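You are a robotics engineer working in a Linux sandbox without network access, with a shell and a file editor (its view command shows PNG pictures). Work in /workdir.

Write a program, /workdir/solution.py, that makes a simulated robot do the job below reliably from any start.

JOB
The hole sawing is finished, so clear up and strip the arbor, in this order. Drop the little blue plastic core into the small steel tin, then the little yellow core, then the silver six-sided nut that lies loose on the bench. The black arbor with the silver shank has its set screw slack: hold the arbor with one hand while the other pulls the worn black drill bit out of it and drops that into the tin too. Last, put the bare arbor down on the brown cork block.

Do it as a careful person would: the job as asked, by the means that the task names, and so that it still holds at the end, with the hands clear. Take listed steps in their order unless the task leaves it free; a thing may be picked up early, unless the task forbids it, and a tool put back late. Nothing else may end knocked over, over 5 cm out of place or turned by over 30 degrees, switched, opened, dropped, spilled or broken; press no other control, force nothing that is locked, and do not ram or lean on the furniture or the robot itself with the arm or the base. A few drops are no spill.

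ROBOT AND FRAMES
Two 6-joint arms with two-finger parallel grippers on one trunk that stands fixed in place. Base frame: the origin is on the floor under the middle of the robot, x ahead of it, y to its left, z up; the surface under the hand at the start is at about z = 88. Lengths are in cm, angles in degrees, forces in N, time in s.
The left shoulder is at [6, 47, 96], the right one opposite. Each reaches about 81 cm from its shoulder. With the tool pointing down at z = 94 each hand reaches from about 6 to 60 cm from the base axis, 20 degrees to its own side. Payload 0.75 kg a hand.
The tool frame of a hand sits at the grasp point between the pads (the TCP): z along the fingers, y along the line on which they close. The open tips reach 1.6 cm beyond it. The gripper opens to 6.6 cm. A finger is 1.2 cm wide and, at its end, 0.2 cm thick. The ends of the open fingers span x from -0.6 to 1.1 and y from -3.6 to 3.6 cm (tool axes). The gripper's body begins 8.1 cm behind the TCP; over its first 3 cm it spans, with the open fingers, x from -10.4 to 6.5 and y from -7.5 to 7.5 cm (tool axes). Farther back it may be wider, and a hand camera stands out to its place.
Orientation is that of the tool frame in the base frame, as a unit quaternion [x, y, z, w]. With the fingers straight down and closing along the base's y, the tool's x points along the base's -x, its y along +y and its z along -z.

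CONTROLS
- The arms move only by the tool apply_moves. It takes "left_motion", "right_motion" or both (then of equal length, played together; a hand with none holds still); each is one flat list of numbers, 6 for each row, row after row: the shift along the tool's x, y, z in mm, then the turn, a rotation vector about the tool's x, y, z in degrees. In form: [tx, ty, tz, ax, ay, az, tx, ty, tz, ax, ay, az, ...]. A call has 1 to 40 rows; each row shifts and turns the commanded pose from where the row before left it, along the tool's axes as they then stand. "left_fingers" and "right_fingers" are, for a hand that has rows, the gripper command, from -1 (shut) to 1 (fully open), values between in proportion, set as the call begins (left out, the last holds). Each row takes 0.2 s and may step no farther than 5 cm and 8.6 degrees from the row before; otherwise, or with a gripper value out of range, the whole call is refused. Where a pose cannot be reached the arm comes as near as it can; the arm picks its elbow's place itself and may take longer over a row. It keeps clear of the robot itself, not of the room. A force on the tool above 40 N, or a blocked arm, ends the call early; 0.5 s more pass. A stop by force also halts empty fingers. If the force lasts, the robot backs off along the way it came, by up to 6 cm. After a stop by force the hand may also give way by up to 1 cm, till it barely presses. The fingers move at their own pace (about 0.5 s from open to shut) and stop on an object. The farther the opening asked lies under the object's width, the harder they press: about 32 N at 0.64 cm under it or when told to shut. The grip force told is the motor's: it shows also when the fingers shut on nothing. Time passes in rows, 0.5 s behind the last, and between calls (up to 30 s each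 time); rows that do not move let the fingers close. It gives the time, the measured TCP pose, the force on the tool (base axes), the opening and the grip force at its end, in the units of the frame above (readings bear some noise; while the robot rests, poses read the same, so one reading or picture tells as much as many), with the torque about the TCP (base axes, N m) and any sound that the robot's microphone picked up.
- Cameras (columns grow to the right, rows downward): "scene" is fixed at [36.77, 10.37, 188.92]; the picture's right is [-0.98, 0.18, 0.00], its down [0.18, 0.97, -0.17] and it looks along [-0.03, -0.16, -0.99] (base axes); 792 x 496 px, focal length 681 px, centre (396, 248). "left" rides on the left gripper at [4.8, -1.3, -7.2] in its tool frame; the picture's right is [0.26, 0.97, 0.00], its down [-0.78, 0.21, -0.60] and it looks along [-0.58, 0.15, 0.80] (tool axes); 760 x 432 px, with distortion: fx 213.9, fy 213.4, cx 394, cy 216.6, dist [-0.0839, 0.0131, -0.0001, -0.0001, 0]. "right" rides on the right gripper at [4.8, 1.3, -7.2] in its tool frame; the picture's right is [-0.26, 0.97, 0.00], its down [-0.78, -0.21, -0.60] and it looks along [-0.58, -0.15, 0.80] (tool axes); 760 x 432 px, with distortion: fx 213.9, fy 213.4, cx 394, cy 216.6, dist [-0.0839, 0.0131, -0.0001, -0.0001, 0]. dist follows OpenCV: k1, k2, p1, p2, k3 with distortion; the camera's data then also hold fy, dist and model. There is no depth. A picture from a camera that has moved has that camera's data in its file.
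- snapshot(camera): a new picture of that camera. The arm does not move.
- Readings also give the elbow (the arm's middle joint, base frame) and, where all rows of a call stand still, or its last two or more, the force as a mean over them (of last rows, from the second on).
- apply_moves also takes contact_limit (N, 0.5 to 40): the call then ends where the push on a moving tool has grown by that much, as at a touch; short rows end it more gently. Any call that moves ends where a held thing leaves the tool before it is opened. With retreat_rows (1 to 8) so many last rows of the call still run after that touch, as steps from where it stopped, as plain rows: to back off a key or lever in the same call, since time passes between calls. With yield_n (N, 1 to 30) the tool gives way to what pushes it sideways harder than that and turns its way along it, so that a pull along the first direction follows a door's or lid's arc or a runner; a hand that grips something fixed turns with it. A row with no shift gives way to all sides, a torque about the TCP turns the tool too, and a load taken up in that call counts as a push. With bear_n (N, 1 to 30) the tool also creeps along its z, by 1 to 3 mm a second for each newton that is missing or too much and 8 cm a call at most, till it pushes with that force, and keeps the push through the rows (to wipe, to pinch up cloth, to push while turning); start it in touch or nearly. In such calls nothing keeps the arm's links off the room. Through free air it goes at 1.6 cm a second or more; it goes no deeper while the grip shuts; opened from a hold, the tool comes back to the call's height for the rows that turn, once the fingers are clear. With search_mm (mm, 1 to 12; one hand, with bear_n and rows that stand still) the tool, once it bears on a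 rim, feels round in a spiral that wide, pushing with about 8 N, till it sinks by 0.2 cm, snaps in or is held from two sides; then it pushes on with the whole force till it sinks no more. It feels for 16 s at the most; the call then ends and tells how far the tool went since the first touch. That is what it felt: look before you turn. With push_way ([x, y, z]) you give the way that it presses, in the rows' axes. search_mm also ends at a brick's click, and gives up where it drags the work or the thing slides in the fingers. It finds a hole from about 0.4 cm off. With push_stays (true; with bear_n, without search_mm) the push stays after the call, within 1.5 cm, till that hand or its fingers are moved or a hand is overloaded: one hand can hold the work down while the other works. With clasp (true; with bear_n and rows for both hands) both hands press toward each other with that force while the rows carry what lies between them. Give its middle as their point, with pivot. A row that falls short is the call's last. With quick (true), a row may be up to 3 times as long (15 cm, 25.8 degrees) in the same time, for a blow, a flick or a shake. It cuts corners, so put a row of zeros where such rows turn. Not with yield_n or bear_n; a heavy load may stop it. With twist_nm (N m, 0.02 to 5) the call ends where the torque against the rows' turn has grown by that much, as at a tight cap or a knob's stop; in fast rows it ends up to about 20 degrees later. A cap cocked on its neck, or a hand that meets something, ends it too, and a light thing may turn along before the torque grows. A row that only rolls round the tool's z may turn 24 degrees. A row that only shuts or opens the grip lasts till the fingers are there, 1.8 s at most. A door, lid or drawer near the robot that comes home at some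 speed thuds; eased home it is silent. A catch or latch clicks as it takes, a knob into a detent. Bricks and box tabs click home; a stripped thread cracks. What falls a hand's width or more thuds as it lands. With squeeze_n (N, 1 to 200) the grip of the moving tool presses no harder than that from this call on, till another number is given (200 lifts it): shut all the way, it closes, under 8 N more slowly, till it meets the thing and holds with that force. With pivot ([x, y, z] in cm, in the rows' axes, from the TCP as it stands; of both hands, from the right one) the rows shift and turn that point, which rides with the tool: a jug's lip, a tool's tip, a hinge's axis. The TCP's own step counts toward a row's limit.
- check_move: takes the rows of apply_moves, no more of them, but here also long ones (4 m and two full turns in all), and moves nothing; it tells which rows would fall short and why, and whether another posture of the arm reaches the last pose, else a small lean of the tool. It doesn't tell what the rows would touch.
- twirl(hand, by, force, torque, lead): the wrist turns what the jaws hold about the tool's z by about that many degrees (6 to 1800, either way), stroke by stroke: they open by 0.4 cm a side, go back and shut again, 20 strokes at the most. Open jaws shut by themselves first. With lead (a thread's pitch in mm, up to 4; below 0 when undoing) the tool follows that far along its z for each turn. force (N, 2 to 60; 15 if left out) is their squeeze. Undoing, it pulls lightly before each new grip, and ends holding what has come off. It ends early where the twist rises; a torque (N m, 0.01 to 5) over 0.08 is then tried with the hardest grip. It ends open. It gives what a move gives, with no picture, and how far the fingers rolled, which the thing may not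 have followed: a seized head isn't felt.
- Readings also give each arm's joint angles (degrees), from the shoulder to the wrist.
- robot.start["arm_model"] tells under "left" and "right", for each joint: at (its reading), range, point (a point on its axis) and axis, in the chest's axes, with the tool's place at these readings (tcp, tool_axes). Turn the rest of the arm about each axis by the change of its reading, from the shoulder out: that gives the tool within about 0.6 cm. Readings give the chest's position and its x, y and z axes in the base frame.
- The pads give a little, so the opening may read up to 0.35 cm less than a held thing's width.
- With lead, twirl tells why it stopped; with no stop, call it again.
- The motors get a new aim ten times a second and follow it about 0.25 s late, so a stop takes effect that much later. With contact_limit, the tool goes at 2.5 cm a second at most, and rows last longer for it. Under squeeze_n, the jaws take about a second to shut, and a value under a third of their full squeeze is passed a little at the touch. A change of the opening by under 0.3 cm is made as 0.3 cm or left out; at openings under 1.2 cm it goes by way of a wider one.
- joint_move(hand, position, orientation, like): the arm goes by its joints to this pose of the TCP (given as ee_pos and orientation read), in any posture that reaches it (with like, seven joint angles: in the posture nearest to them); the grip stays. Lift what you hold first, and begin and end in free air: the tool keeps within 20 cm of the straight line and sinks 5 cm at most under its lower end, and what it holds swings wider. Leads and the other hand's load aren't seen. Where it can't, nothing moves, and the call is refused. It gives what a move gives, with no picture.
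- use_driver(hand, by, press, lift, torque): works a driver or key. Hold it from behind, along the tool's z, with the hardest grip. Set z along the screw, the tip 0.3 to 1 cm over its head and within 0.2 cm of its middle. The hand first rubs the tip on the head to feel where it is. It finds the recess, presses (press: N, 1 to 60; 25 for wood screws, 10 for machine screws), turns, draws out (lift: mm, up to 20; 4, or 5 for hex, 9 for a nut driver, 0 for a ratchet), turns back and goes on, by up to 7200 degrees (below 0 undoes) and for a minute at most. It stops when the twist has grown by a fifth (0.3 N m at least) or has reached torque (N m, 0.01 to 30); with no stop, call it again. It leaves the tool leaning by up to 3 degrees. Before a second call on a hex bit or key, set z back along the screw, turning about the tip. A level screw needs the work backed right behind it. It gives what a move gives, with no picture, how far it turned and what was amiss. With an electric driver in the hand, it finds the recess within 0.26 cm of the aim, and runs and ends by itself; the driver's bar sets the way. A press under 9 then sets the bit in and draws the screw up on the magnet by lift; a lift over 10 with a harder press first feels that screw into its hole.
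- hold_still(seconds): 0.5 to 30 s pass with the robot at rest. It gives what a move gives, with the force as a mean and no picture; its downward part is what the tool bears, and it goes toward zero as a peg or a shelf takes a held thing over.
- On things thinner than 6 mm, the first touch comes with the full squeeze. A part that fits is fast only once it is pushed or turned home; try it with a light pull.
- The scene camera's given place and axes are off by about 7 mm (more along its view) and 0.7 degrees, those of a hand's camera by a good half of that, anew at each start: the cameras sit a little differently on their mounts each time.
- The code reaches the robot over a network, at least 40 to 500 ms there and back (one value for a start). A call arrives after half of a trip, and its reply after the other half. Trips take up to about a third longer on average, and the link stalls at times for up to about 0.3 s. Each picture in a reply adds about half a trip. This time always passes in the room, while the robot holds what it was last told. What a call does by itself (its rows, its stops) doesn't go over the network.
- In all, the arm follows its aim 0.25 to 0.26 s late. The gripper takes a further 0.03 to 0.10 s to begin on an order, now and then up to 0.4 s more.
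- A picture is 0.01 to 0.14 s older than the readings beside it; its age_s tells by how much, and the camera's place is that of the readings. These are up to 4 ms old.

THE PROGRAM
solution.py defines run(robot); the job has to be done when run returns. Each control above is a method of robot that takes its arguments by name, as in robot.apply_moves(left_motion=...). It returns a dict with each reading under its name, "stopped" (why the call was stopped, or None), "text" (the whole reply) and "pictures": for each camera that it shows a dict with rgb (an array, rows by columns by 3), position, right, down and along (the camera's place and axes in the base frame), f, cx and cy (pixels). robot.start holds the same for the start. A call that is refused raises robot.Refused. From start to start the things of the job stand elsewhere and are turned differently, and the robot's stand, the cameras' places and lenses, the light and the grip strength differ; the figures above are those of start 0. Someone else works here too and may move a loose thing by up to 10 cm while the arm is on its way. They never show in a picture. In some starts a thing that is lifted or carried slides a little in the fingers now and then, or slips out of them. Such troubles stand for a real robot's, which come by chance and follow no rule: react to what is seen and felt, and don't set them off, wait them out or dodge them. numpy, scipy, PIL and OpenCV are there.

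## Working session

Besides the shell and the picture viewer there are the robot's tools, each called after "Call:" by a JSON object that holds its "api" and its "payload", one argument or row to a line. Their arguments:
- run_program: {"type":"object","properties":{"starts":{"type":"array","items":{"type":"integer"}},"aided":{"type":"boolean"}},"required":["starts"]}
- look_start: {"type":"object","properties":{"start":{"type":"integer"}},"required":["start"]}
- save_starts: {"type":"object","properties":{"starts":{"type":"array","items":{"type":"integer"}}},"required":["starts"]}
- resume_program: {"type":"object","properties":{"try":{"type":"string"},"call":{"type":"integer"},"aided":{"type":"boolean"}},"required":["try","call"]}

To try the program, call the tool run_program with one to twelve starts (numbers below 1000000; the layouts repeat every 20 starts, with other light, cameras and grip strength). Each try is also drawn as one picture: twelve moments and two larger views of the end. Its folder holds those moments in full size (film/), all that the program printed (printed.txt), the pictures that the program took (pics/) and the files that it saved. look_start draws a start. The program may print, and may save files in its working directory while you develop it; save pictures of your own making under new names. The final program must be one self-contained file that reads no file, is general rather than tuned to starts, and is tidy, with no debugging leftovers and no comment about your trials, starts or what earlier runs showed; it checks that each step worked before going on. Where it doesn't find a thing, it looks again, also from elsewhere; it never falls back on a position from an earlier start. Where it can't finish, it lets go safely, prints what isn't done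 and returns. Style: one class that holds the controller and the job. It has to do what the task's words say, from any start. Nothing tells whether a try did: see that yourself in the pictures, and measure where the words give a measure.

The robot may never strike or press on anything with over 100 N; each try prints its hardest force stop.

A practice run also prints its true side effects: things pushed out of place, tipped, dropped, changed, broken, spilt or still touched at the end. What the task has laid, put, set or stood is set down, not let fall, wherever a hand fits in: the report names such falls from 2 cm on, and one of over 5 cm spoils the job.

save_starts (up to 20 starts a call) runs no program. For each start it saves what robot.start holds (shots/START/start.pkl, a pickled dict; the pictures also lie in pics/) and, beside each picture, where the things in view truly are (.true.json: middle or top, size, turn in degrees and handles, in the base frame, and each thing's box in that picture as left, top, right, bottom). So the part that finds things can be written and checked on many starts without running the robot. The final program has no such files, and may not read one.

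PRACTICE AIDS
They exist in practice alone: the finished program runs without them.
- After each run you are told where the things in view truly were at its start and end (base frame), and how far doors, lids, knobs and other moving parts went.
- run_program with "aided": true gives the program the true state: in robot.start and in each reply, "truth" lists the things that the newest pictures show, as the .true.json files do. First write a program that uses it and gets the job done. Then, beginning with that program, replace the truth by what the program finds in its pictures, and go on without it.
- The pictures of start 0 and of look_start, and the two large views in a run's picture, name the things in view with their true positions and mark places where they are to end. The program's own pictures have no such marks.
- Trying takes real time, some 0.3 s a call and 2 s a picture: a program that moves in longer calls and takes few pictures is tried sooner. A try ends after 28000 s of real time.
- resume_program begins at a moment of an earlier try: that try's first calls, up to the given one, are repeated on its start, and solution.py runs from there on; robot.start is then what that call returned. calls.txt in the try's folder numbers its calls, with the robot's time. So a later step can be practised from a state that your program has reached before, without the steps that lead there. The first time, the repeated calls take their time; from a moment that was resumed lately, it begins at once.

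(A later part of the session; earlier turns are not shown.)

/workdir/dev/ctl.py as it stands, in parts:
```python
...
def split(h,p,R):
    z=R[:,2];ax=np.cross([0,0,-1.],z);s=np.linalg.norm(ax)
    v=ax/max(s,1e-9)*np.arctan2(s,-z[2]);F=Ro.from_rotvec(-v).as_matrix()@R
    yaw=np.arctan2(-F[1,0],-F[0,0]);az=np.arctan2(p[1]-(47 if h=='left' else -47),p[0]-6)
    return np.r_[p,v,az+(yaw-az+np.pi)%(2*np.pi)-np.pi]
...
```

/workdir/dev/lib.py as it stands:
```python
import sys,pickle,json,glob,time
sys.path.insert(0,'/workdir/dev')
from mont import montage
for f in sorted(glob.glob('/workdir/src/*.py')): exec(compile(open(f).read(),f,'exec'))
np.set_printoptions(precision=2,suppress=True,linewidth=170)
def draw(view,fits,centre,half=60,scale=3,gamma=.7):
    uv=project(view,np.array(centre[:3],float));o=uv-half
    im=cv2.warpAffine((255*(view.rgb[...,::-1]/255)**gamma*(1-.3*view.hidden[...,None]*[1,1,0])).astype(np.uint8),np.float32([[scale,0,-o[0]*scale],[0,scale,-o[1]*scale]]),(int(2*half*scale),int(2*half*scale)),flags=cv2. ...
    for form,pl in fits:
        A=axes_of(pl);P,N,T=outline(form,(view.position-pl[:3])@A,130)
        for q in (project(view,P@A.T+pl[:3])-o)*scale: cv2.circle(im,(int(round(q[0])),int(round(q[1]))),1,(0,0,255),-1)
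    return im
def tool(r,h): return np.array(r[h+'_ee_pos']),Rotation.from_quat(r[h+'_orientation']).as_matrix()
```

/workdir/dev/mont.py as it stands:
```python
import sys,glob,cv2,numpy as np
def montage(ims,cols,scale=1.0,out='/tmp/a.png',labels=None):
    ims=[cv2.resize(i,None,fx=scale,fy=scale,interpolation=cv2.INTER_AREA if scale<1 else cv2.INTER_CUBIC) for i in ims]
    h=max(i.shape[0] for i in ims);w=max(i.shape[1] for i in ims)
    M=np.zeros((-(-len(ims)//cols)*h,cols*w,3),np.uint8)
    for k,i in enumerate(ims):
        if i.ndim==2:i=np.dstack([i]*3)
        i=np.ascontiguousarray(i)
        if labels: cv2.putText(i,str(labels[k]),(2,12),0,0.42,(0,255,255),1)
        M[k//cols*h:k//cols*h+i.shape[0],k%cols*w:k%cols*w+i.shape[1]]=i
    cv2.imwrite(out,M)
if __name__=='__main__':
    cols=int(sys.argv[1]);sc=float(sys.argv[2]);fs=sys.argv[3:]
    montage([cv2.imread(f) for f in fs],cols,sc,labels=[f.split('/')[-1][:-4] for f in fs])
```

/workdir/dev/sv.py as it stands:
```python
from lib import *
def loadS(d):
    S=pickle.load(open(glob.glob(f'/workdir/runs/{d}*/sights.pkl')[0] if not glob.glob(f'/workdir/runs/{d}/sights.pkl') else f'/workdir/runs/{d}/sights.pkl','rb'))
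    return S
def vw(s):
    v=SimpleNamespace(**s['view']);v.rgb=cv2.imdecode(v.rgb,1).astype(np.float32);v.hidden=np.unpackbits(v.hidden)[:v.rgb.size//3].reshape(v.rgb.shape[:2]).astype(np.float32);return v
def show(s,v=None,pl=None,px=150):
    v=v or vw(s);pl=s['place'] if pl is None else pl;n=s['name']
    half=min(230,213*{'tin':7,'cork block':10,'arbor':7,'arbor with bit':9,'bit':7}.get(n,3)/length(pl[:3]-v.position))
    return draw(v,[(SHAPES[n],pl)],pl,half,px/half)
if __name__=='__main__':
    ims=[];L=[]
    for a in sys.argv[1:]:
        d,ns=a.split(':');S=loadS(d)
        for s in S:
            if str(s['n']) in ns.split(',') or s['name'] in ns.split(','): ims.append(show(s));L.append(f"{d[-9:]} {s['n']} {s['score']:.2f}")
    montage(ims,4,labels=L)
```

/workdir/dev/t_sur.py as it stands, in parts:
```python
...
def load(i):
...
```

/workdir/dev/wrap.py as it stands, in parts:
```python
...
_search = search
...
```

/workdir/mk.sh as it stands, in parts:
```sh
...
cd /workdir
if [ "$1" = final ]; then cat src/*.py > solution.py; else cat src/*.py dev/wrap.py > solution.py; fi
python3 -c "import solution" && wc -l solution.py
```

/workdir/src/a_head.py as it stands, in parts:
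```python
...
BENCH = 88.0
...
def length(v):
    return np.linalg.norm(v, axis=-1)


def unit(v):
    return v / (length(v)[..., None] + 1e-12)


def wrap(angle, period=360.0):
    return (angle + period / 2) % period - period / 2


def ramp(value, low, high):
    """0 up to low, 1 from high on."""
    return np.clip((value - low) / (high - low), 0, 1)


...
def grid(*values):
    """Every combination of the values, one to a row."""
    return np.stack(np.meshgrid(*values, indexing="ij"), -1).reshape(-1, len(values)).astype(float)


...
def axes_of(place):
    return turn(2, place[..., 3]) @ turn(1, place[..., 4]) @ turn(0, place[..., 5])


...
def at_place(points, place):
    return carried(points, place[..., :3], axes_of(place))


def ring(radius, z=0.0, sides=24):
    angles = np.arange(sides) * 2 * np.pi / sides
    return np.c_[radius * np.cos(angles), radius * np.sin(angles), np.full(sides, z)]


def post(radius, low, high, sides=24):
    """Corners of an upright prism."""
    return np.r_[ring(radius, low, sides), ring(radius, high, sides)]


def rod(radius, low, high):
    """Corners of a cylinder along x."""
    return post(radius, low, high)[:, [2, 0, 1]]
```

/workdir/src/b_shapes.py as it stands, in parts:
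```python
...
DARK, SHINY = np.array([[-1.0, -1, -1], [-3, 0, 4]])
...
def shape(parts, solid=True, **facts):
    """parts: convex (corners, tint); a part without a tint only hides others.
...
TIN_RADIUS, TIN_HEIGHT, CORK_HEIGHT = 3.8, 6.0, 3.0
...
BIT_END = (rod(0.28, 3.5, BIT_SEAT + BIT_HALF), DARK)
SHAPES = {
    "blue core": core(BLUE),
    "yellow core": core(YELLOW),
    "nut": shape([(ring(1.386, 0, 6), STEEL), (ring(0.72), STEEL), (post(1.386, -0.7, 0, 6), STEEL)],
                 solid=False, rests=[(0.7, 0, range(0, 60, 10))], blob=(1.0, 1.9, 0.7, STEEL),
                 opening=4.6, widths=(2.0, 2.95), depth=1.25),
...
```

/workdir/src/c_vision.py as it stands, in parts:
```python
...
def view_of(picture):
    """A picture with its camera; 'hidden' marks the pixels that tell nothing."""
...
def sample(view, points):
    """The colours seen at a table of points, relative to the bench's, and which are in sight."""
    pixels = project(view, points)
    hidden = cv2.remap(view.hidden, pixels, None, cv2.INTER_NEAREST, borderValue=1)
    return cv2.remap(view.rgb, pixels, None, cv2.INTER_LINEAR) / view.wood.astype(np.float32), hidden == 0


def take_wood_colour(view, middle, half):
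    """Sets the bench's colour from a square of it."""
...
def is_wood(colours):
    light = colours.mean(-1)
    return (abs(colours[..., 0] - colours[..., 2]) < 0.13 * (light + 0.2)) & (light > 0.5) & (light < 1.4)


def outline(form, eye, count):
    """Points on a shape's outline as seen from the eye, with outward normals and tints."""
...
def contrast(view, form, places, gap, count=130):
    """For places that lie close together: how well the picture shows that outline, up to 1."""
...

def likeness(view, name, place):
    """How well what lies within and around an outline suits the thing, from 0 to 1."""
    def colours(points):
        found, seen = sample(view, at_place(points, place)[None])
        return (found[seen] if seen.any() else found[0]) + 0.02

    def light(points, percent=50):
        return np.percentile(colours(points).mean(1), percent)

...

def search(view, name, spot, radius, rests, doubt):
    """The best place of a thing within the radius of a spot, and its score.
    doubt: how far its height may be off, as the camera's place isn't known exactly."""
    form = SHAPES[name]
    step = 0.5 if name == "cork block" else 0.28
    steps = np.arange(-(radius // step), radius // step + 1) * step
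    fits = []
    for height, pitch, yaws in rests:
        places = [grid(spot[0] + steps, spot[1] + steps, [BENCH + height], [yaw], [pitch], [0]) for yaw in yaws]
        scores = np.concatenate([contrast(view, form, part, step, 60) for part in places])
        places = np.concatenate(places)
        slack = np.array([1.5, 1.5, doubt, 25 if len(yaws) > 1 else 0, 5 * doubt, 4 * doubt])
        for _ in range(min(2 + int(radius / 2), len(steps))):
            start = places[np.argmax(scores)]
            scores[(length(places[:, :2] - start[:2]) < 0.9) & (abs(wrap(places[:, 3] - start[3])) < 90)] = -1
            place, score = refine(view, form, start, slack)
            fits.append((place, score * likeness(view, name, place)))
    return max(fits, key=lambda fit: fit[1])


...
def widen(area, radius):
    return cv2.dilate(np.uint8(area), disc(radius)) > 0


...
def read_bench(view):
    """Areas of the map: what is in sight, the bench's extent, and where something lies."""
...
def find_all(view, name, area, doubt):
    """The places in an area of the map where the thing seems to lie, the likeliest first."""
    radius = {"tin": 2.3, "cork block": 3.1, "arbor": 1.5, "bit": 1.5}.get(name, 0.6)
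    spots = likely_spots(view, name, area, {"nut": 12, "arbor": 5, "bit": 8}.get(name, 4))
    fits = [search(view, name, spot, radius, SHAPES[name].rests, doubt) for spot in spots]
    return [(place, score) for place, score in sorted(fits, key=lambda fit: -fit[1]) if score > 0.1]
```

```bash
cd /workdir/dev; export OMP_NUM_THREADS=1; python3 sv.py 009_start2:86,88,91,102,113,119,121,124 009_start0:arbor  ; grep -n "" ../runs/009_start2/dev.txt | sed -n 72,150p | cut -c1-170
```

```text
72:   -> [49.2 -7.3 90.1] yaw 88 lean 30 strain 0.01 crowd 0.04
73:   88 sight arbor 0.65 like 1.00 [ 50.7  -8.7  89.2 270.4 -13.    0.8] d [ 1.5 -1.  -0.3] err [ 0.7  0.3 -0.2]
74:88 t=174 best_grip right arbor Fmax 5
75:   -> [50.7 -8.3 89.7] yaw 90 lean 30 strain 0.08 crowd 0.22
76:   91 sight arbor 0.27 like 0.42 [ 50.3  -8.6  89.  269.6 -13.2   0.1] d [-0.4  0.  -0.2] err [ 0.3  0.4 -0.4]
77:!! sight the right hand does not see the arbor where it was
78:91 t=178 survey arbor Fmax 21
79:   94 all arbor [('0.79', [51, -10]), ('0.44', [72, 7]), ('0.36', [79, -20]), ('0.11', [70, 13])] err [ 0.6 -1.4  0.1]
80:94 t=186 pick right arbor Fmax 12
81:94 t=186 best_grip right arbor Fmax 0
82:   -> [50.7 -8.3 90.1] yaw 88 lean 30 strain 0.06 crowd 0.04
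83:   96 sight arbor 0.68 like 1.00 [ 50.7  -8.9  89.1 270.2 -12.9  -0.3] d [-0.  -0.2 -0.4] err [ 0.7  0.1 -0.3]
84:96 t=196 best_grip right arbor Fmax 7
85:   -> [50.7 -8.5 89.7] yaw 90 lean 25 strain 0.23 crowd 0.00
86:   99 sight arbor 0.68 like 1.00 [ 50.3  -8.7  89.2 270.4 -13.6  -0.5] d [-0.4  0.2  0.1] err [ 0.3  0.3 -0.2]
87:   102 sight arbor 0.38 like 0.68 [ 50.1  -8.4  89.1 269.6 -11.8  -1.1] d [-0.2  0.3 -0.1] err [ 0.1  0.6 -0.3]
88:!! sight the right hand does not see the arbor where it was
89:102 t=203 survey arbor Fmax 24
90:   105 all arbor [('0.79', [51, -10]), ('0.44', [72, 7]), ('0.36', [79, -20])] err [ 0.6 -1.4  0.1]
91:105 t=211 pick right arbor Fmax 12
92:105 t=211 best_grip right arbor Fmax 0
93:   -> [50.7 -8.5 90.1] yaw 88 lean 30 strain 0.05 crowd 0.04
94:   107 sight arbor 0.68 like 1.00 [ 50.7  -8.9  89.1 270.1 -12.7  -0.7] d [-0.   0.  -0.4] err [ 0.7  0.1 -0.3]
95:107 t=221 best_grip right arbor Fmax 21
96:   -> [50.7 -8.5 89.6] yaw 90 lean 25 strain 0.22 crowd 0.00
97:   110 sight arbor 0.68 like 1.00 [ 50.3  -8.7  89.2 270.7 -13.9  -0.9] d [-0.3  0.2  0.1] err [ 0.3  0.3 -0.2]
98:   113 sight arbor 0.33 like 0.56 [ 50.1  -8.5  89.1 270.2 -14.6   0.3] d [-0.2  0.2 -0.1] err [ 0.1  0.5 -0.3]
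99:!! sight the right hand does not see the arbor where it was
100:113 t=228 survey arbor Fmax 25
101:   116 all arbor [('0.79', [51, -10]), ('0.44', [72, 7]), ('0.36', [79, -20])] err [ 0.6 -1.4  0.1]
102:116 t=236 pick right arbor Fmax 12
103:116 t=236 best_grip right arbor Fmax 0
104:   -> [50.7 -8.5 90.1] yaw 88 lean 30 strain 0.05 crowd 0.04
105:   118 sight arbor 0.68 like 1.00 [ 50.6  -8.9  89.1 270.3 -12.8  -0.8] d [-0.1 -0.  -0.4] err [ 0.6  0.1 -0.3]
106:118 t=246 best_grip right arbor Fmax 21
107:   -> [50.6 -8.5 89.7] yaw 90 lean 25 strain 0.22 crowd 0.00
108:   121 sight arbor 0.68 like 1.00 [ 50.3  -8.7  89.2 270.9 -13.5  -1. ] d [-0.3  0.2  0.1] err [ 0.3  0.3 -0.2]
109:   124 sight arbor 0.57 like 1.00 [ 50.2  -8.5  89.2 268.5 -14.2   0.9] d [-0.1  0.1 -0. ] err [ 0.2  0.5 -0.2]
110:126 t=257 take_hold right arbor Fmax 25
111:   at [50.5 -8.1 89.7] w 2.42 [0.7 0.  0.4]
112:128 t=260 free_spot right Fmax 26
113:   -> [42.  -3.  90.3] yaw 88 lean 26 strain 0.00 crowd 0.00
114:128 t=260 set_down right Fmax 0
115:131 t=266 touch right Fmax 21
116:   at [42.2 -2.9 89.8] w 2.42 [0.7 0.  0.4]
117:139 t=276 let_go right Fmax 10
118:141 t=280 survey arbor Fmax 13
119:   144 all arbor [('0.75', [43, -5]), ('0.44', [72, 7]), ('0.36', [79, -20])] err [ 0.8 -1.4  0.1]
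120:144 t=286 pick left arbor Fmax 12
121:144 t=286 best_grip left arbor Fmax 0
122:   -> [43.1 -3.4 90.1] yaw -95 lean 40 strain 0.09 crowd 0.00
123:   146 sight arbor 0.70 like 1.00 [ 41.9  -4.3  88.9 262.  -11.6   0.4] d [-1.1 -0.4 -0.6] err [-0.4 -0.3 -0.5]
124:146 t=296 best_grip left arbor Fmax 19
125:   -> [42.  -3.8 89.5] yaw -98 lean 40 strain 0.09 crowd 0.00
126:   149 sight arbor 0.72 like 1.00 [ 41.9  -4.5  89.  264.8 -11.9   1. ] d [-0.  -0.2  0.1] err [-0.4 -0.5 -0.4]
127:   152 sight arbor 0.70 like 1.00 [ 41.9  -4.6  89.1 264.6  -9.2   1.7] d [-0.  -0.1  0.1] err [-0.4 -0.6 -0.3]
128:153 t=305 take_hold left arbor Fmax 20
129:   at [42.  -4.1 89.6] w 2.45 [-0.1  0.   0.6]
130:155 t=308 pull_bit Fmax 18
131:155 t=308 free_spot left Fmax 0
132:   -> [40. -3. 94.] yaw -95 lean 40 strain 0.00 crowd 0.00
133:   158 sight arbor with bit 0.53 like 1.00 [ 40.   -2.9  89.9 -93.4 -11.3   0.1] d [ 0.3  0.4 -0.6] err [-0.1 -0.2 -1. ]
134:   160 sight arbor with bit 0.55 like 1.00 [ 39.7  -2.9  90.  -93.3 -11.9   1. ] d [-0.4  0.   0.1] err [-0.3 -0.2 -1. ]
135:   162 sight arbor with bit 0.57 like 1.00 [ 39.6  -2.9  90.1 -93.9 -11.6  -1. ] d [-0.1  0.   0.1] err [-0.4 -0.2 -1. ]
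136:163 t=327 take_hold right bit Fmax 26
137:   at [39.2 -9.2 91.1] w 0.28 [1.7 0.  2. ]
138:165 t=332 free_spot left Fmax 16
139:   -> [34. 18. 94.] yaw -95 lean 40 strain 0.00 crowd 0.00
140:166 t=336 drop_in_tin right Fmax 15
141:166 t=336 best_release right Fmax 0
142:   -> [ 55.7 -24.   97.5] yaw -0 lean 55 strain 0.00 crowd 0.00
143:   168 sight tin 0.90 like 1.00 [ 57.4 -22.2  94.3   0.   -3.9  -0.8] d [2.1 1.8 0.3] err [1.2 1.9 0.3]
144:   170 sight tin 0.82 like 1.00 [ 56.  -22.8  94.5  -0.    1.5   0.2] d [-1.4 -0.6  0.2] err [-0.2  1.3  0.5]
145:   173 sight tin 0.91 like 1.00 [ 55.2 -22.5  94.3  -0.   -0.7  -0.8] d [-0.8  0.3 -0.2] err [-1.   1.6  0.3]
146:174 t=352 let_go right Fmax 17
147:176 t=355 survey bit Fmax 17
148:   179 all bit [('0.37', [72, 10]), ('0.13', [60, 17])] err [16.4 34.9 -3.3]
149:179 t=362 lay_on_cork left Fmax 12
150:   181 sight cork block 0.82 like 1.00 [ 45.2  15.1  91.  174.3   1.3  -0.4] d [ 0.4 -0.4  0. ] err [ 0.3 -0.4  0. ]
```

View /tmp/a.png

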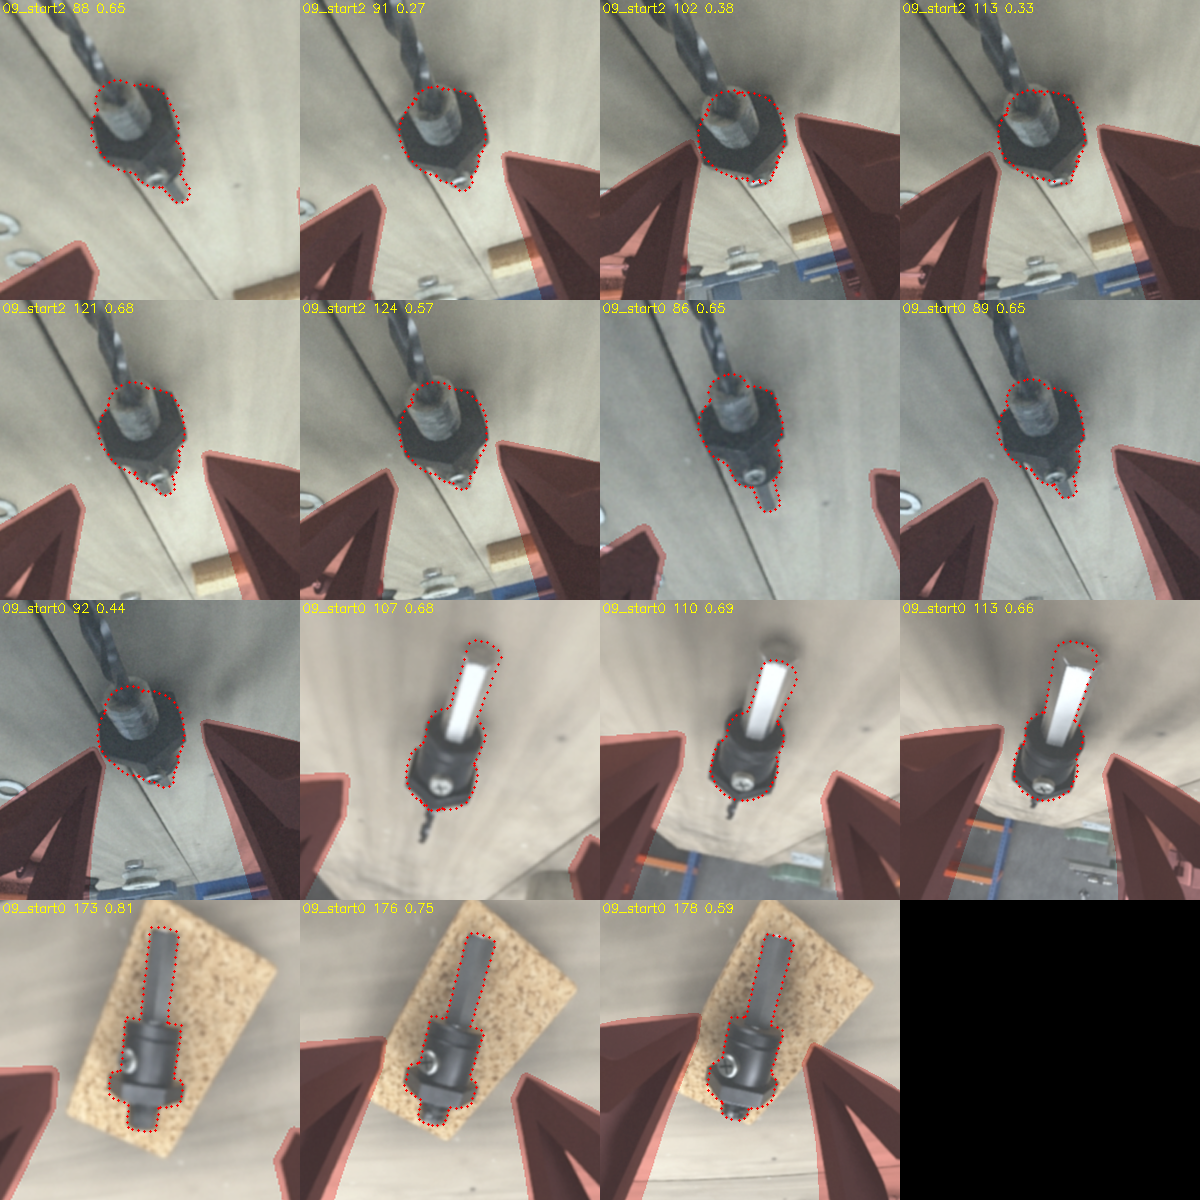

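```bash
cd /workdir/dev; export OMP_NUM_THREADS=1; grep -n "" ../runs/009_start0/dev.txt | sed -n '/lay_on_cork/,$p' | cut -c1-190; echo; grep -n "" ../runs/009_start3/dev.txt | sed -n '/lay_on_cork/,$p' | cut -c1-190; ls ../runs/009_start0/pics | tail -30 | grep png; ls ../runs/009_start3/pics | tail -40 | grep scene.png
```

```text
117:142 t=250 lay_on_cork left Fmax 12
118:   144 sight cork block 0.69 like 1.00 [ 34.9  14.7  91.2 137.6   0.5  -0.2] d [ 0.2 -0.7  0.2] err [ 0.  -0.8  0.2]
119:   147 sight cork block 0.74 like 1.00 [ 34.9  14.7  91.2 138.    0.2  -0.9] d [-0.1  0.1 -0. ] err [-0.  -0.8  0.2]
120:147 t=261 set_down left Fmax 15
121:149 t=264 touch left Fmax 16
122:   at [34.9 14.8 93.8] w 2.34 [-0.2 -0.   0.7]
123:151 t=266 let_go left Fmax 13
124:153 t=269 survey arbor Fmax 10
125:   156 all arbor [('0.45', [70, 8]), ('0.36', [76, -18]), ('0.21', [57, -24])] err [35.5 -7.7 -2.8]
126:156 t=274 survey arbor Fmax 9
127:   157 all arbor [('0.44', [70, 8]), ('0.37', [76, -18]), ('0.29', [54, -47])] err [35.5 -7.7 -2.8]
128:157 t=274 look_around arbor Fmax 0
129:   159 all arbor [('0.32', [68, -21]), ('0.21', [68, -17])] err [ 34.4 -37.   -2.6]
130:   161 all arbor [('0.62', [73, 9]), ('0.22', [72, 16])] err [38.5 -7.  -2.6]
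131:161 t=290 survey arbor Fmax 17
132:   164 all arbor [('0.43', [70, 8]), ('0.37', [76, -18]), ('0.28', [54, -47])] err [35.5 -7.7 -2.8]
133:164 t=296 survey arbor Fmax 13
134:   165 all arbor [('0.45', [70, 8]), ('0.35', [76, -18]), ('0.12', [68, 14])] err [35.5 -7.7 -2.8]
135:165 t=296 look_around arbor Fmax 0
136:   167 all arbor [] err 
137:   169 all arbor [('0.61', [73, 8])] err [38.5 -7.2 -2.6]
138:   171 all arbor [('0.21', [39, 20]), ('0.17', [60, 18])] err [ 4.9  4.7 -2.8]
139:171 t=316 pick left arbor Fmax 22
140:171 t=316 best_grip left arbor Fmax 0
141:   -> [35.4 16.5 93.2] yaw -29 lean -0 strain 0.00 crowd 0.97
142:   173 sight arbor 0.81 like 1.00 [ 34.9  15.4  92.4 337.4 -11.4  -0.7] d [-0.5 -1.  -0.3] err [ 0.8 -0.1  0.1]
143:173 t=322 best_grip left arbor Fmax 19
144:   -> [34.8 15.4 92.9] yaw -23 lean -0 strain 0.00 crowd 1.67
145:   176 sight arbor 0.75 like 0.91 [ 34.8  15.3  92.3 336.1 -11.8  -0.2] d [-0.1 -0.1 -0.1] err [ 0.7 -0.2  0. ]
146:   178 sight arbor 0.59 like 0.74 [ 34.9  15.2  92.3 336.1 -10.   -0.1] d [ 0.  -0.1 -0. ] err [ 0.8 -0.3 -0. ]
147:179 t=328 take_hold left arbor Fmax 13
148:   at [34.8 15.3 92.6] w 2.38 [-0.1 -0.   0.4]
149:181 t=331 lay_on_cork left Fmax 15
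150:   183 sight cork block 0.80 like 1.00 [ 35.4  15.5  90.7 138.5   0.2   0.6] d [ 1.1  1.2 -0.3] err [ 0.5 -0.  -0.3]
151:   186 sight cork block 0.83 like 1.00 [ 35.2  15.5  90.7 138.4   0.7   0.1] d [-0.2 -0.  -0. ] err [ 0.3 -0.  -0.3]
152:186 t=336 set_down left Fmax 17
153:189 t=340 touch left Fmax 17
154:   at [35.3 15.2 92.6] w 2.38 [-0.1 -0.   0.4]
155:192 t=343 let_go left Fmax 14
156:194 t=346 survey arbor Fmax 16
157:   199 all arbor [('0.44', [70, 8]), ('0.35', [76, -18])] err [34.3 -8.5 -2.8]
158:end t=355 calls 199 mounts {'left': [0.81, 0.96], 'right': [0.96, 0.9, 0.32, 0.97, 0.82, 0.96, 0.92, 0.96, 0.92, 0.67]} [([56.2, -21.9, 91.0], 0), ([55.5, -22.0, 91.5], 49), ([35.5, 16.3

117:132 t=225 lay_on_cork left Fmax 12
118:   134 sight cork block 0.79 like 1.00 [ 43.1  22.   90.4 157.3  -1.2   1.9] d [ 0.8  0.7 -0.6] err [ 0.6  0.8 -0.6]
119:   137 sight cork block 0.71 like 1.00 [ 43.   21.9  90.5 156.8   0.4   0.1] d [-0.1 -0.1  0.1] err [ 0.5  0.7 -0.5]
120:137 t=236 set_down left Fmax 15
121:140 t=240 touch left Fmax 13
122:   at [43.  21.8 93.9] w 2.37 [-0.  -0.   0.9]
123:141 t=241 let_go left Fmax 9
124:143 t=243 survey arbor Fmax 11
125:   146 all arbor [('0.43', [72, 6]), ('0.35', [78, -20]), ('0.29', [53, -37])] err [ 29.9 -13.6  -2.8]
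126:146 t=248 survey arbor Fmax 9
127:   147 all arbor [('0.43', [71, 6]), ('0.35', [78, -20]), ('0.30', [53, -37])] err [ 29.6 -13.7  -2.8]
128:147 t=248 look_around arbor Fmax 0
129:   149 all arbor [('0.29', [61, -36]), ('0.28', [50, -29]), ('0.22', [62, -26]), ('0.10', [70, -31])] err [ 19.6 -56.2  -2.6]
130:   151 all arbor [('0.68', [69, 9]), ('0.45', [69, 25])] err [ 27.3 -10.6  -2.6]
131:151 t=264 survey arbor Fmax 18
132:   154 all arbor [('0.43', [71, 6]), ('0.35', [79, -20]), ('0.28', [53, -37])] err [ 29.6 -13.7  -2.8]
133:154 t=271 survey arbor Fmax 12
134:   155 all arbor [('0.43', [72, 6]), ('0.35', [78, -20]), ('0.28', [53, -37])] err [ 29.9 -13.6  -2.8]
135:155 t=271 look_around arbor Fmax 0
136:   157 all arbor [('0.31', [61, -36]), ('0.29', [50, -29]), ('0.26', [62, -26])] err [ 19.3 -56.1  -2.5]
137:   159 all arbor [('0.68', [69, 9]), ('0.46', [69, 25]), ('0.10', [68, 17])] err [ 27.3 -10.5  -2.7]
138:159 t=286 survey arbor Fmax 19
139:   162 all arbor [('0.43', [72, 6]), ('0.35', [78, -20]), ('0.31', [53, -37])] err [ 29.9 -13.6  -2.8]
140:162 t=292 survey arbor Fmax 13
141:   163 all arbor [('0.43', [71, 6]), ('0.35', [78, -20]), ('0.29', [53, -37])] err [ 29.6 -13.7  -2.8]
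142:163 t=292 look_around arbor Fmax 0
143:   165 all arbor [('0.33', [62, -36]), ('0.29', [62, -26]), ('0.28', [50, -29]), ('0.10', [70, -31])] err [ 20.5 -56.1  -3. ]
144:   167 all arbor [('0.66', [69, 9]), ('0.42', [69, 25]), ('0.11', [68, 16])] err [ 27.2 -10.7  -2.7]
145:167 t=308 survey arbor Fmax 20
146:   170 all arbor [('0.43', [71, 6]), ('0.35', [78, -20]), ('0.27', [53, -37])] err [ 29.6 -13.7  -2.8]
147:end t=314 calls 170 mounts {'left': [0.84], 'right': [0.29, 0.96, 0.97, 0.93, 0.7, 0.97, 0.95, 0.97, 0.95, 0.97, 0.95]} [([53.4, -30.1, 91.0], 0), ([54.1, -30.8, 91.6], 48), ([42.6, 21.3
183_scene.png
184_scene.png
186_right.png
188_right.png
192_scene.png
193_scene.png
195_right.png
197_right.png
200_right.png
202_left.png
205_left.png
207_left.png
212_left.png
216_left.png
230_scene.png
155_scene.png
170_scene.png
171_scene.png
179_scene.png
180_scene.png
188_scene.png
189_scene.png
197_scene.png
```

```bash
cd /workdir/dev; export OMP_NUM_THREADS=1; cat >> lib.py <<'E'
def load_pic(path):
    j=json.load(open(path[:-4]+'.json'));j['rgb']=cv2.imread(path)[...,::-1];return view_of(j)
E
cat ../runs/009_start0/pics/230_scene.json | head -c 600; cat > t_onc.py <<'E'
from lib import *
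ims=[];L=[]
for f in ['009_start0/183','009_start0/230','009_start3/170','009_start3/197']+[d.split('/')[-1]+'/'+sorted(glob.glob(d+'/pics/*scene.png'))[-1].split('/')[-1][:3] for d in glob.glob('/workdir/runs/00[89]_start*') if d[-2:] in('t2','t4','11','17')]:
    d,n=f.split('/');v=load_pic(f'/workdir/runs/{d}/pics/{n}_scene.png');take_wood_colour(v,(48,0),18);seen,ext,cl=read_bench(v)
    c,cs=find_all(v,'cork block',widen(ext,1),.05)[0]
    rests=[(h+3,p,y) for h,p,y in SHAPES['arbor'].rests]
    pl,sc=search(v,'arbor',c[:3],4,rests,.05)
    A=axes_of(pl)
    def col(P): return sample(v,at_place(P,pl)[None])[0][0]+.02
    sh=col(rod(.2,-3.8,-2.2));bo=col(rod(.7,-.6,1.4))
    print(f,'cork',cs,c,'arbor',sc,contrast(v,SHAPES['arbor'],pl[None],.12),pl,np.median(sh,0),np.median(bo,0))
    ims.append(draw(v,[(SHAPES['arbor'],pl),(SHAPES['cork block'],c)],c,50,3));L.append(f)
montage(ims,4,labels=L)
E
python3 t_onc.py
```

```text
{"position": [36.77, 10.37, 188.92], "right": [-0.9833, 0.1822, 0.0], "down": [0.1797, 0.9697, -0.1655], "along": [-0.0301, -0.1627, -0.9862], "f": 681.4, "cx": 396.0, "cy": 248.0, "age_s": 0.042}009_start0/183 cork 0.9753120196979991 [ 34.28  15.46  91.   139.68   0.     0.  ] arbor 0.04078847800876381 [0.51] [ 32.99  15.71  92.52 160.47 -11.     0.01] [0.47 0.52 0.61] [0.47 0.51 0.55]
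009_start0/230 cork 0.975553142956582 [ 34.85  16.22  91.   139.54   0.    -0.  ] arbor 0.4274087635215479 [0.46] [ 35.36  15.64  92.52 145.89 -10.97  -0.05] [0.83 0.78 0.71] [0.45 0.49 0.58]
009_start3/170 cork 0.8776862793026895 [ 42.87  19.38  91.   152.94   0.    -0.  ] arbor 0.3964352278563251 [0.54] [ 41.8   18.31  92.52 155.01 -11.     0.  ] [0.58 0.64 0.74] [0.52 0.54 0.58]
009_start3/197 cork 0.8762879820351906 [ 42.89  19.37  91.   153.03   0.01  -0.  ] arbor 0.42068391223617874 [0.54] [ 41.77  18.32  92.52 154.88 -10.99  -0.  ] [0.57 0.63 0.74] [0.53 0.53 0.58]
008_start17/175 cork 0.9653335678318353 [43.3  25.12 91.   81.35 -0.01  0.  ] arbor 0.8139154019318532 [0.81] [ 44.06  24.69  92.52  79.45 -10.97   0.01] [1.38 1.52 1.78] [0.62 0.68 0.79]
009_start2/226 cork 0.9266104085997452 [45.95 14.41 91.   -3.88 -0.   -0.  ] arbor 0.899174331824343 [0.9] [ 45.83  14.46  92.52  -4.05 -10.99   0.01] [1.22 1.31 1.49] [0.31 0.32 0.37]
009_start11/163 cork 0.7041285503240446 [ 39.36  27.27  91.   158.27   0.02   0.  ] arbor 0.8812076312722436 [0.88] [ 38.34  26.65  92.52 343.33 -10.99   0.  ] [0.6  0.64 0.73] [0.35 0.37 0.42]
009_start4/158 cork 0.8541959872782992 [40.76 24.21 91.   30.46  0.01  0.03] arbor 0.8709010511257715 [0.87] [ 40.93  24.03  92.52  32.32 -10.98   0.  ] [0.63 0.68 0.77] [0.46 0.5  0.58]
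```

View /tmp/a.png

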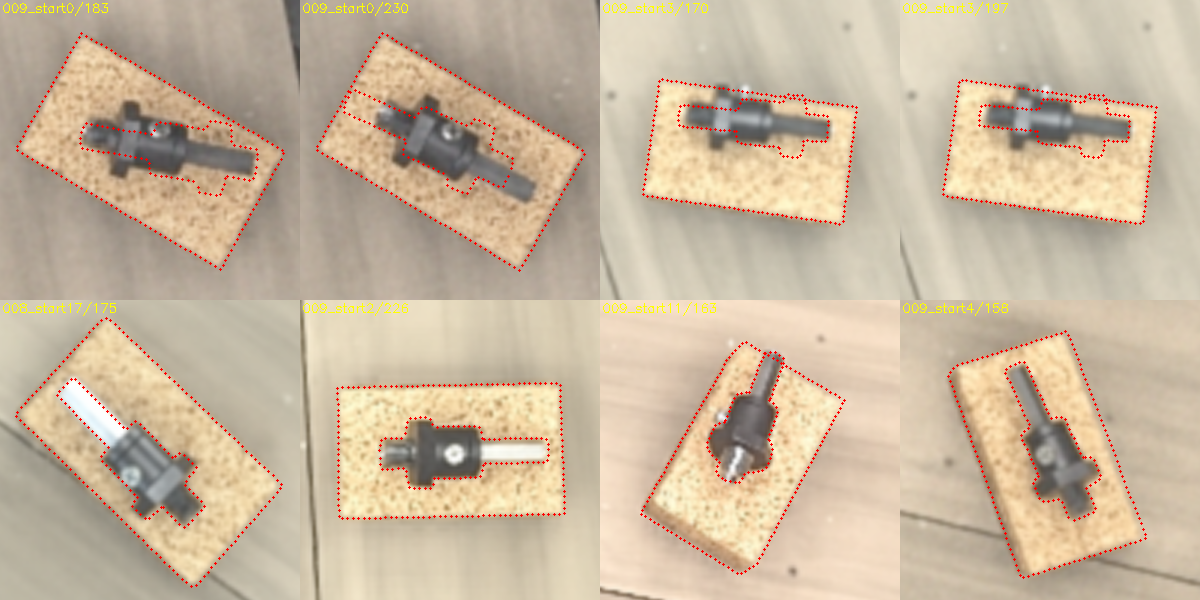

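```bash
cd /workdir/dev; export OMP_NUM_THREADS=1; cat > t_h.py <<'E'
from sv import *
ims=[];L=[]
for d in ['009_start3','009_start11','009_start0','009_start2','009_start4','008_start17']:
    S=[s for s in loadS(d) if s['name']=='cork block'][1];v=vw(S)
    im=(255*(v.rgb[...,::-1]/255)**.7).astype(np.uint8)[100:400,250:550];ims.append(cv2.resize(im,None,fx=1.33,fy=1.33));L.append(d)
montage(ims,3,labels=L)
E
python3 t_h.py; sed -n 130,150p ../runs/009_start3/calls.txt | cut -c1-200
```

```text
130 224.1 s apply_moves
131 224.9 s joint_move
132 225.0 s snapshot
133 233.7 s apply_moves
134 233.7 s snapshot
135 235.2 s apply_moves
136 236.2 s apply_moves
137 236.2 s snapshot
138 237.8 s apply_moves
139 238.7 s apply_moves
140 239.7 s apply_moves
141 240.7 s apply_moves
142 242.0 s apply_moves
143 243.2 s apply_moves
144 247.6 s apply_moves
145 248.4 s joint_move
146 248.4 s snapshot
147 252.4 s snapshot
148 260.1 s apply_moves
149 260.1 s snapshot
150 264.4 s apply_moves
```

View /tmp/a.png

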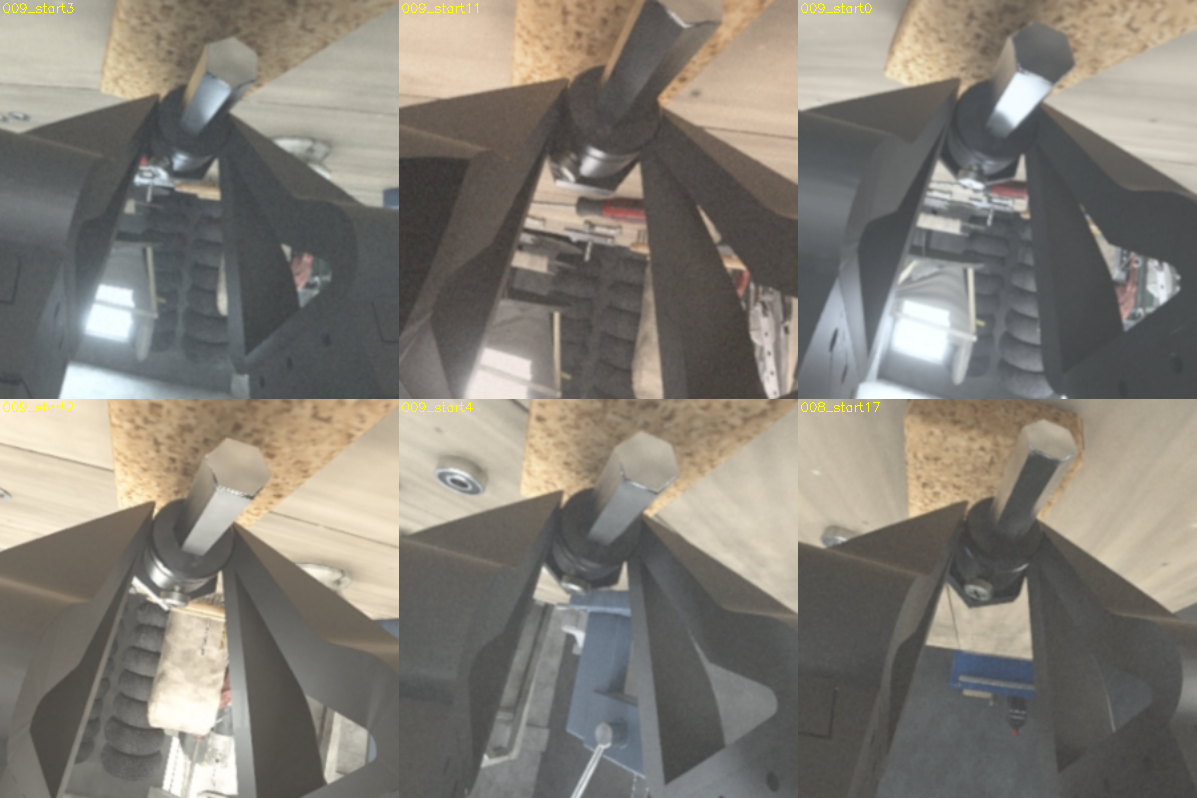

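```bash
cd /workdir; cp -r src src_v9; python3 - <<'E'
import re
p='src/c_vision.py';s=open(p).read()
a=s.index('def likeness(');b=s.index('def search(')
new='''def six_sided(view, place):
    """How well the edges at a nut's rim keep to its three directions: about 0 for a washer."""
    steps = np.arange(-1.6, 1.61, 0.08)
    points = grid(steps, steps, [0]).reshape(len(steps), -1, 3)
    colours, seen = sample(view, at_place(points, place))
    slope = cv2.Scharr(colours.mean(-1), -1, 0, 1) + 1j * cv2.Scharr(colours.mean(-1), -1, 1, 0)
    weights = abs(slope) * seen * (abs(length(points) - 1.25) < 0.2)
    return -(weights * np.cos(6 * np.angle(slope))).sum() / (weights.sum() + 1e-6)


def likeness(view, name, place):
    """How well what lies within and around an outline suits the thing, from 0 to 1."""
    def colours(points):
        found, seen = sample(view, at_place(points, place)[None])
        return (found[seen] if seen.any() else found[0]) + 0.02

    def light(points, percent=50):
        return np.percentile(colours(points).mean(1), percent)

    def blueness(points):
        return np.median(np.log(colours(points)) @ [-1, 0, 1])

    eye = (view.position - place[:3]) @ axes_of(place)
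    points, normals, _ = outline(SHAPES[name], eye, 60)
    wood_around = is_wood(colours(points + 0.8 * normals)).mean()
    suits = ramp(wood_around, 0.25, 0.55)
    if name.endswith("core"):
        tinge = blueness(post(0.6, -0.6, 0.6, 12))
        suits *= ramp(tinge, 0.25, 0.42) if name == "blue core" else ramp(-tinge, 0, 0.12)
        bore = 1 - light(ring(0.1, 1)) / light(ring(0.65, 1))
        return suits * (0.85 if abs(place[4]) > 45 else 0.6 + 0.4 * ramp(bore, 0.05, 0.2))
    if name == "nut" and length(eye) < 40:
        return suits * ramp(six_sided(view, place), 0.12, 0.3)
    if name == "nut":
        face, hole, rim = light(ring(1.0)), light(ring(0.35)), ring(1.28, 0, 12)
        corners = (colours(rim[::2]).mean() - colours(rim[1::2]).mean()) / (abs(face - light(ring(1.8))) + 0.1)
        wide_hole = (face - light(ring(0.58))) / (abs(face - hole) + 0.01)
        return suits * ramp(corners, 0.03, 0.25) * ramp(face - hole, 0.03, 0.15) * ramp(wide_hole, 0.3, 0.7)
    if name == "tin":
        mouth = np.r_[ring(1, 0, 8), ring(2, 0, 16), ring(2.9)]
        below = length((mouth + (mouth - eye) * TIN_HEIGHT / max(eye[2], 0.1))[:, :2])
        floor, wall = mouth[below < 3.2], mouth[below > 4.2]
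        suits *= ramp(light(floor), 0.55, 0.85) if len(floor) > 14 else 1
        return suits * (ramp(-light(wall, 70), -1.0, -0.85) if len(wall) > 14 else 1)
    if name == "cork block":
        steps = np.arange(-1, 1.1, 0.4)
        patches = grid([-4, 0, 4], [-1.5, 1.5], [0])[:, None] + grid(steps, steps, [0])
        found, seen = sample(view, at_place(patches, place))
        speckles = np.median(abs(np.diff(found[..., 2])), 1)[seen.mean(1) > 0.7]
        return suits * (ramp(np.percentile(speckles, 40), 0.015, 0.03) if len(speckles) else 0.8)
    if name == "arbor":
        shank = rod(0.2, -3.8, -2.2)
        shine = ramp(light(shank) - light(rod(0.7, -0.6, 1.4)), 0, 0.15)
        on_cork = place[2] > BENCH + CORK_HEIGHT
        return (1 if on_cork else suits) * (0.75 + 0.25 * shine) * ramp(blueness(shank), -0.25, -0.05)
    if name == "bit":
        beyond = [contrast(view, shape([(rod(0.3, x - 1, x + 1), DARK)]), place[None], 0.2)[0] for x in (-6, 6)]
        return ramp(wood_around, 0.55, 0.85) * ramp(-max(beyond), -0.45, -0.2)
    return ramp(contrast(view, shape([BIT_END]), place[None], 0.15)[0], 0.15, 0.35)


'''
s=s[:a]+new+s[b:]
s=s.replace('''def search(view, name, spot, radius, rests, doubt):
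    """The best place of a thing within the radius of a spot, and its score.
    doubt: how far its height may be off, as the camera's place isn't known exactly."""''','''def search(view, name, spot, radius, rests, doubt, trust=0.0):
    """The best place of a thing within the radius of a spot, and its score.
    doubt: how far its height may be off, as the camera's place isn't known exactly.
    trust: the share of the score that its outline earns alone."""''')
s=s.replace('score * likeness(view, name, place)))','score * (trust + (1 - trust) * likeness(view, name, place))))')
open(p,'w').write(s)
p='dev/wrap.py';s=open(p).read()
s=s.replace('def search(view, name, spot, radius, rests, doubt):\n    pl, sc = _search(view, name, spot, radius, rests, doubt)','def search(view, name, spot, radius, rests, doubt, trust=0.0):\n    pl, sc = _search(view, name, spot, radius, rests, doubt, trust)')
open(p,'w').write(s)
E
cd dev; export OMP_NUM_THREADS=1; cat > t_nut8.py <<'E'
from sv import *
R=pickle.load(open('/tmp/R.pkl','rb'));out={}
for r in R:
    v=vw(r[5]);el=np.degrees(np.arcsin(unit(v.position-r[3][:3])[2]))
    if el<22: continue
    pl,sc=search(v,'nut',r[3],4.2 if r[0]=='nut' else 2.1,SHAPES['nut'].rests,.8)
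    out.setdefault(r[0],[]).append((round(float(sc),2),r[1][-7:],r[2],int(length(v.position-pl[:3]))))
for k,v in out.items(): print(k,len(v),sorted(v)[:8] if k=='nut' else sorted(v)[::-1][:8])
E
python3 t_nut8.py; python3 t_onc.py; python3 t_sur2.py arbor
```

```text
plastic core offcut 67 [(0.87, '_start0', 59, 17), (0.73, '_start3', 7, 18), (0.72, 'start17', 14, 22), (0.7, '_start0', 7, 18), (0.68, 'start17', 7, 17), (0.67, 'start17', 14, 18), (0.63, 'start17', 19, 12), (0.57, 'start11', 13, 10)]
steel washer 38 [(0.38, 'start11', 35, 22), (0.38, '_start2', 124, 18), (0.3, '_start3', 81, 22), (0.24, '_start2', 102, 16), (0.2, 'start17', 53, 25), (0.17, '_start4', 104, 19), (0.12, 'start17', 28, 25), (0.04, '_start2', 110, 19)]
nut 36 [(0.55, '_start4', 56, 18), (0.62, '_start4', 61, 18), (0.67, '_start1', 205, 19), (0.71, '_start4', 64, 13), (0.71, 'start17', 64, 16), (0.72, 'start11', 73, 9), (0.73, 'start11', 64, 9), (0.74, '_start1', 55, 17)]
009_start0/183 cork 0.9753120196979991 [ 34.28  15.46  91.   139.68   0.     0.  ] arbor 0.6569910274529516 [0.88] [ 33.92  15.24  92.52 337.42 -10.97  -0.  ] [0.48 0.51 0.58] [0.53 0.59 0.69]
009_start0/230 cork 0.975553142956582 [ 34.85  16.22  91.   139.54   0.    -0.  ] arbor 0.6417542911290582 [0.85] [ 35.03  15.98  92.52 320.52 -10.98  -0.  ] [0.54 0.59 0.65] [0.53 0.58 0.67]
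009_start3/170 cork 0.8776862793026895 [ 42.87  19.38  91.   152.94   0.    -0.  ] arbor 0.6292932777801651 [0.84] [ 42.48  17.95  92.52 334.82 -10.99   0.  ] [0.46 0.49 0.54] [0.71 0.77 0.89]
009_start3/197 cork 0.8762879820351906 [ 42.89  19.37  91.   153.03   0.01  -0.  ] arbor 0.6302669143551568 [0.84] [ 42.47  17.96  92.52 334.74 -10.99  -0.  ] [0.46 0.49 0.54] [0.71 0.77 0.89]
008_start17/175 cork 0.9653335678318353 [43.3  25.12 91.   81.35 -0.01  0.  ] arbor 0.8139154019318532 [0.81] [ 44.06  24.69  92.52  79.45 -10.97   0.01] [1.38 1.52 1.78] [0.62 0.68 0.79]
009_start2/226 cork 0.9266104085997452 [45.95 14.41 91.   -3.88 -0.   -0.  ] arbor 0.899174331824343 [0.9] [ 45.83  14.46  92.52  -4.05 -10.99   0.01] [1.22 1.31 1.49] [0.31 0.32 0.37]
009_start11/163 cork 0.7041285503240446 [ 39.36  27.27  91.   158.27   0.02   0.  ] arbor 0.8812076312722436 [0.88] [ 38.34  26.65  92.52 343.33 -10.99   0.  ] [0.6  0.64 0.73] [0.35 0.37 0.42]
009_start4/158 cork 0.8541959872782992 [40.76 24.21 91.   30.46  0.01  0.03] arbor 0.8709010511257715 [0.87] [ 40.93  24.03  92.52  32.32 -10.98   0.  ] [0.63 0.68 0.77] [0.46 0.5  0.58]
arbor missing [] notfirst [] time 1.0
  true [(0.65, 25, 0), (0.69, 49, 0), (0.7, 32, 0), (0.71, 29, 0), (0.71, 31, 0), (0.71, 34, 0), (0.72, 35, 0), (0.72, 46, 0)]
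  false [(0.57, 1), (0.55, 13), (0.53, 49), (0.51, 45), (0.51, 44), (0.51, 9), (0.51, 8), (0.5, 47), (0.5, 42), (0.49, 58)]
```

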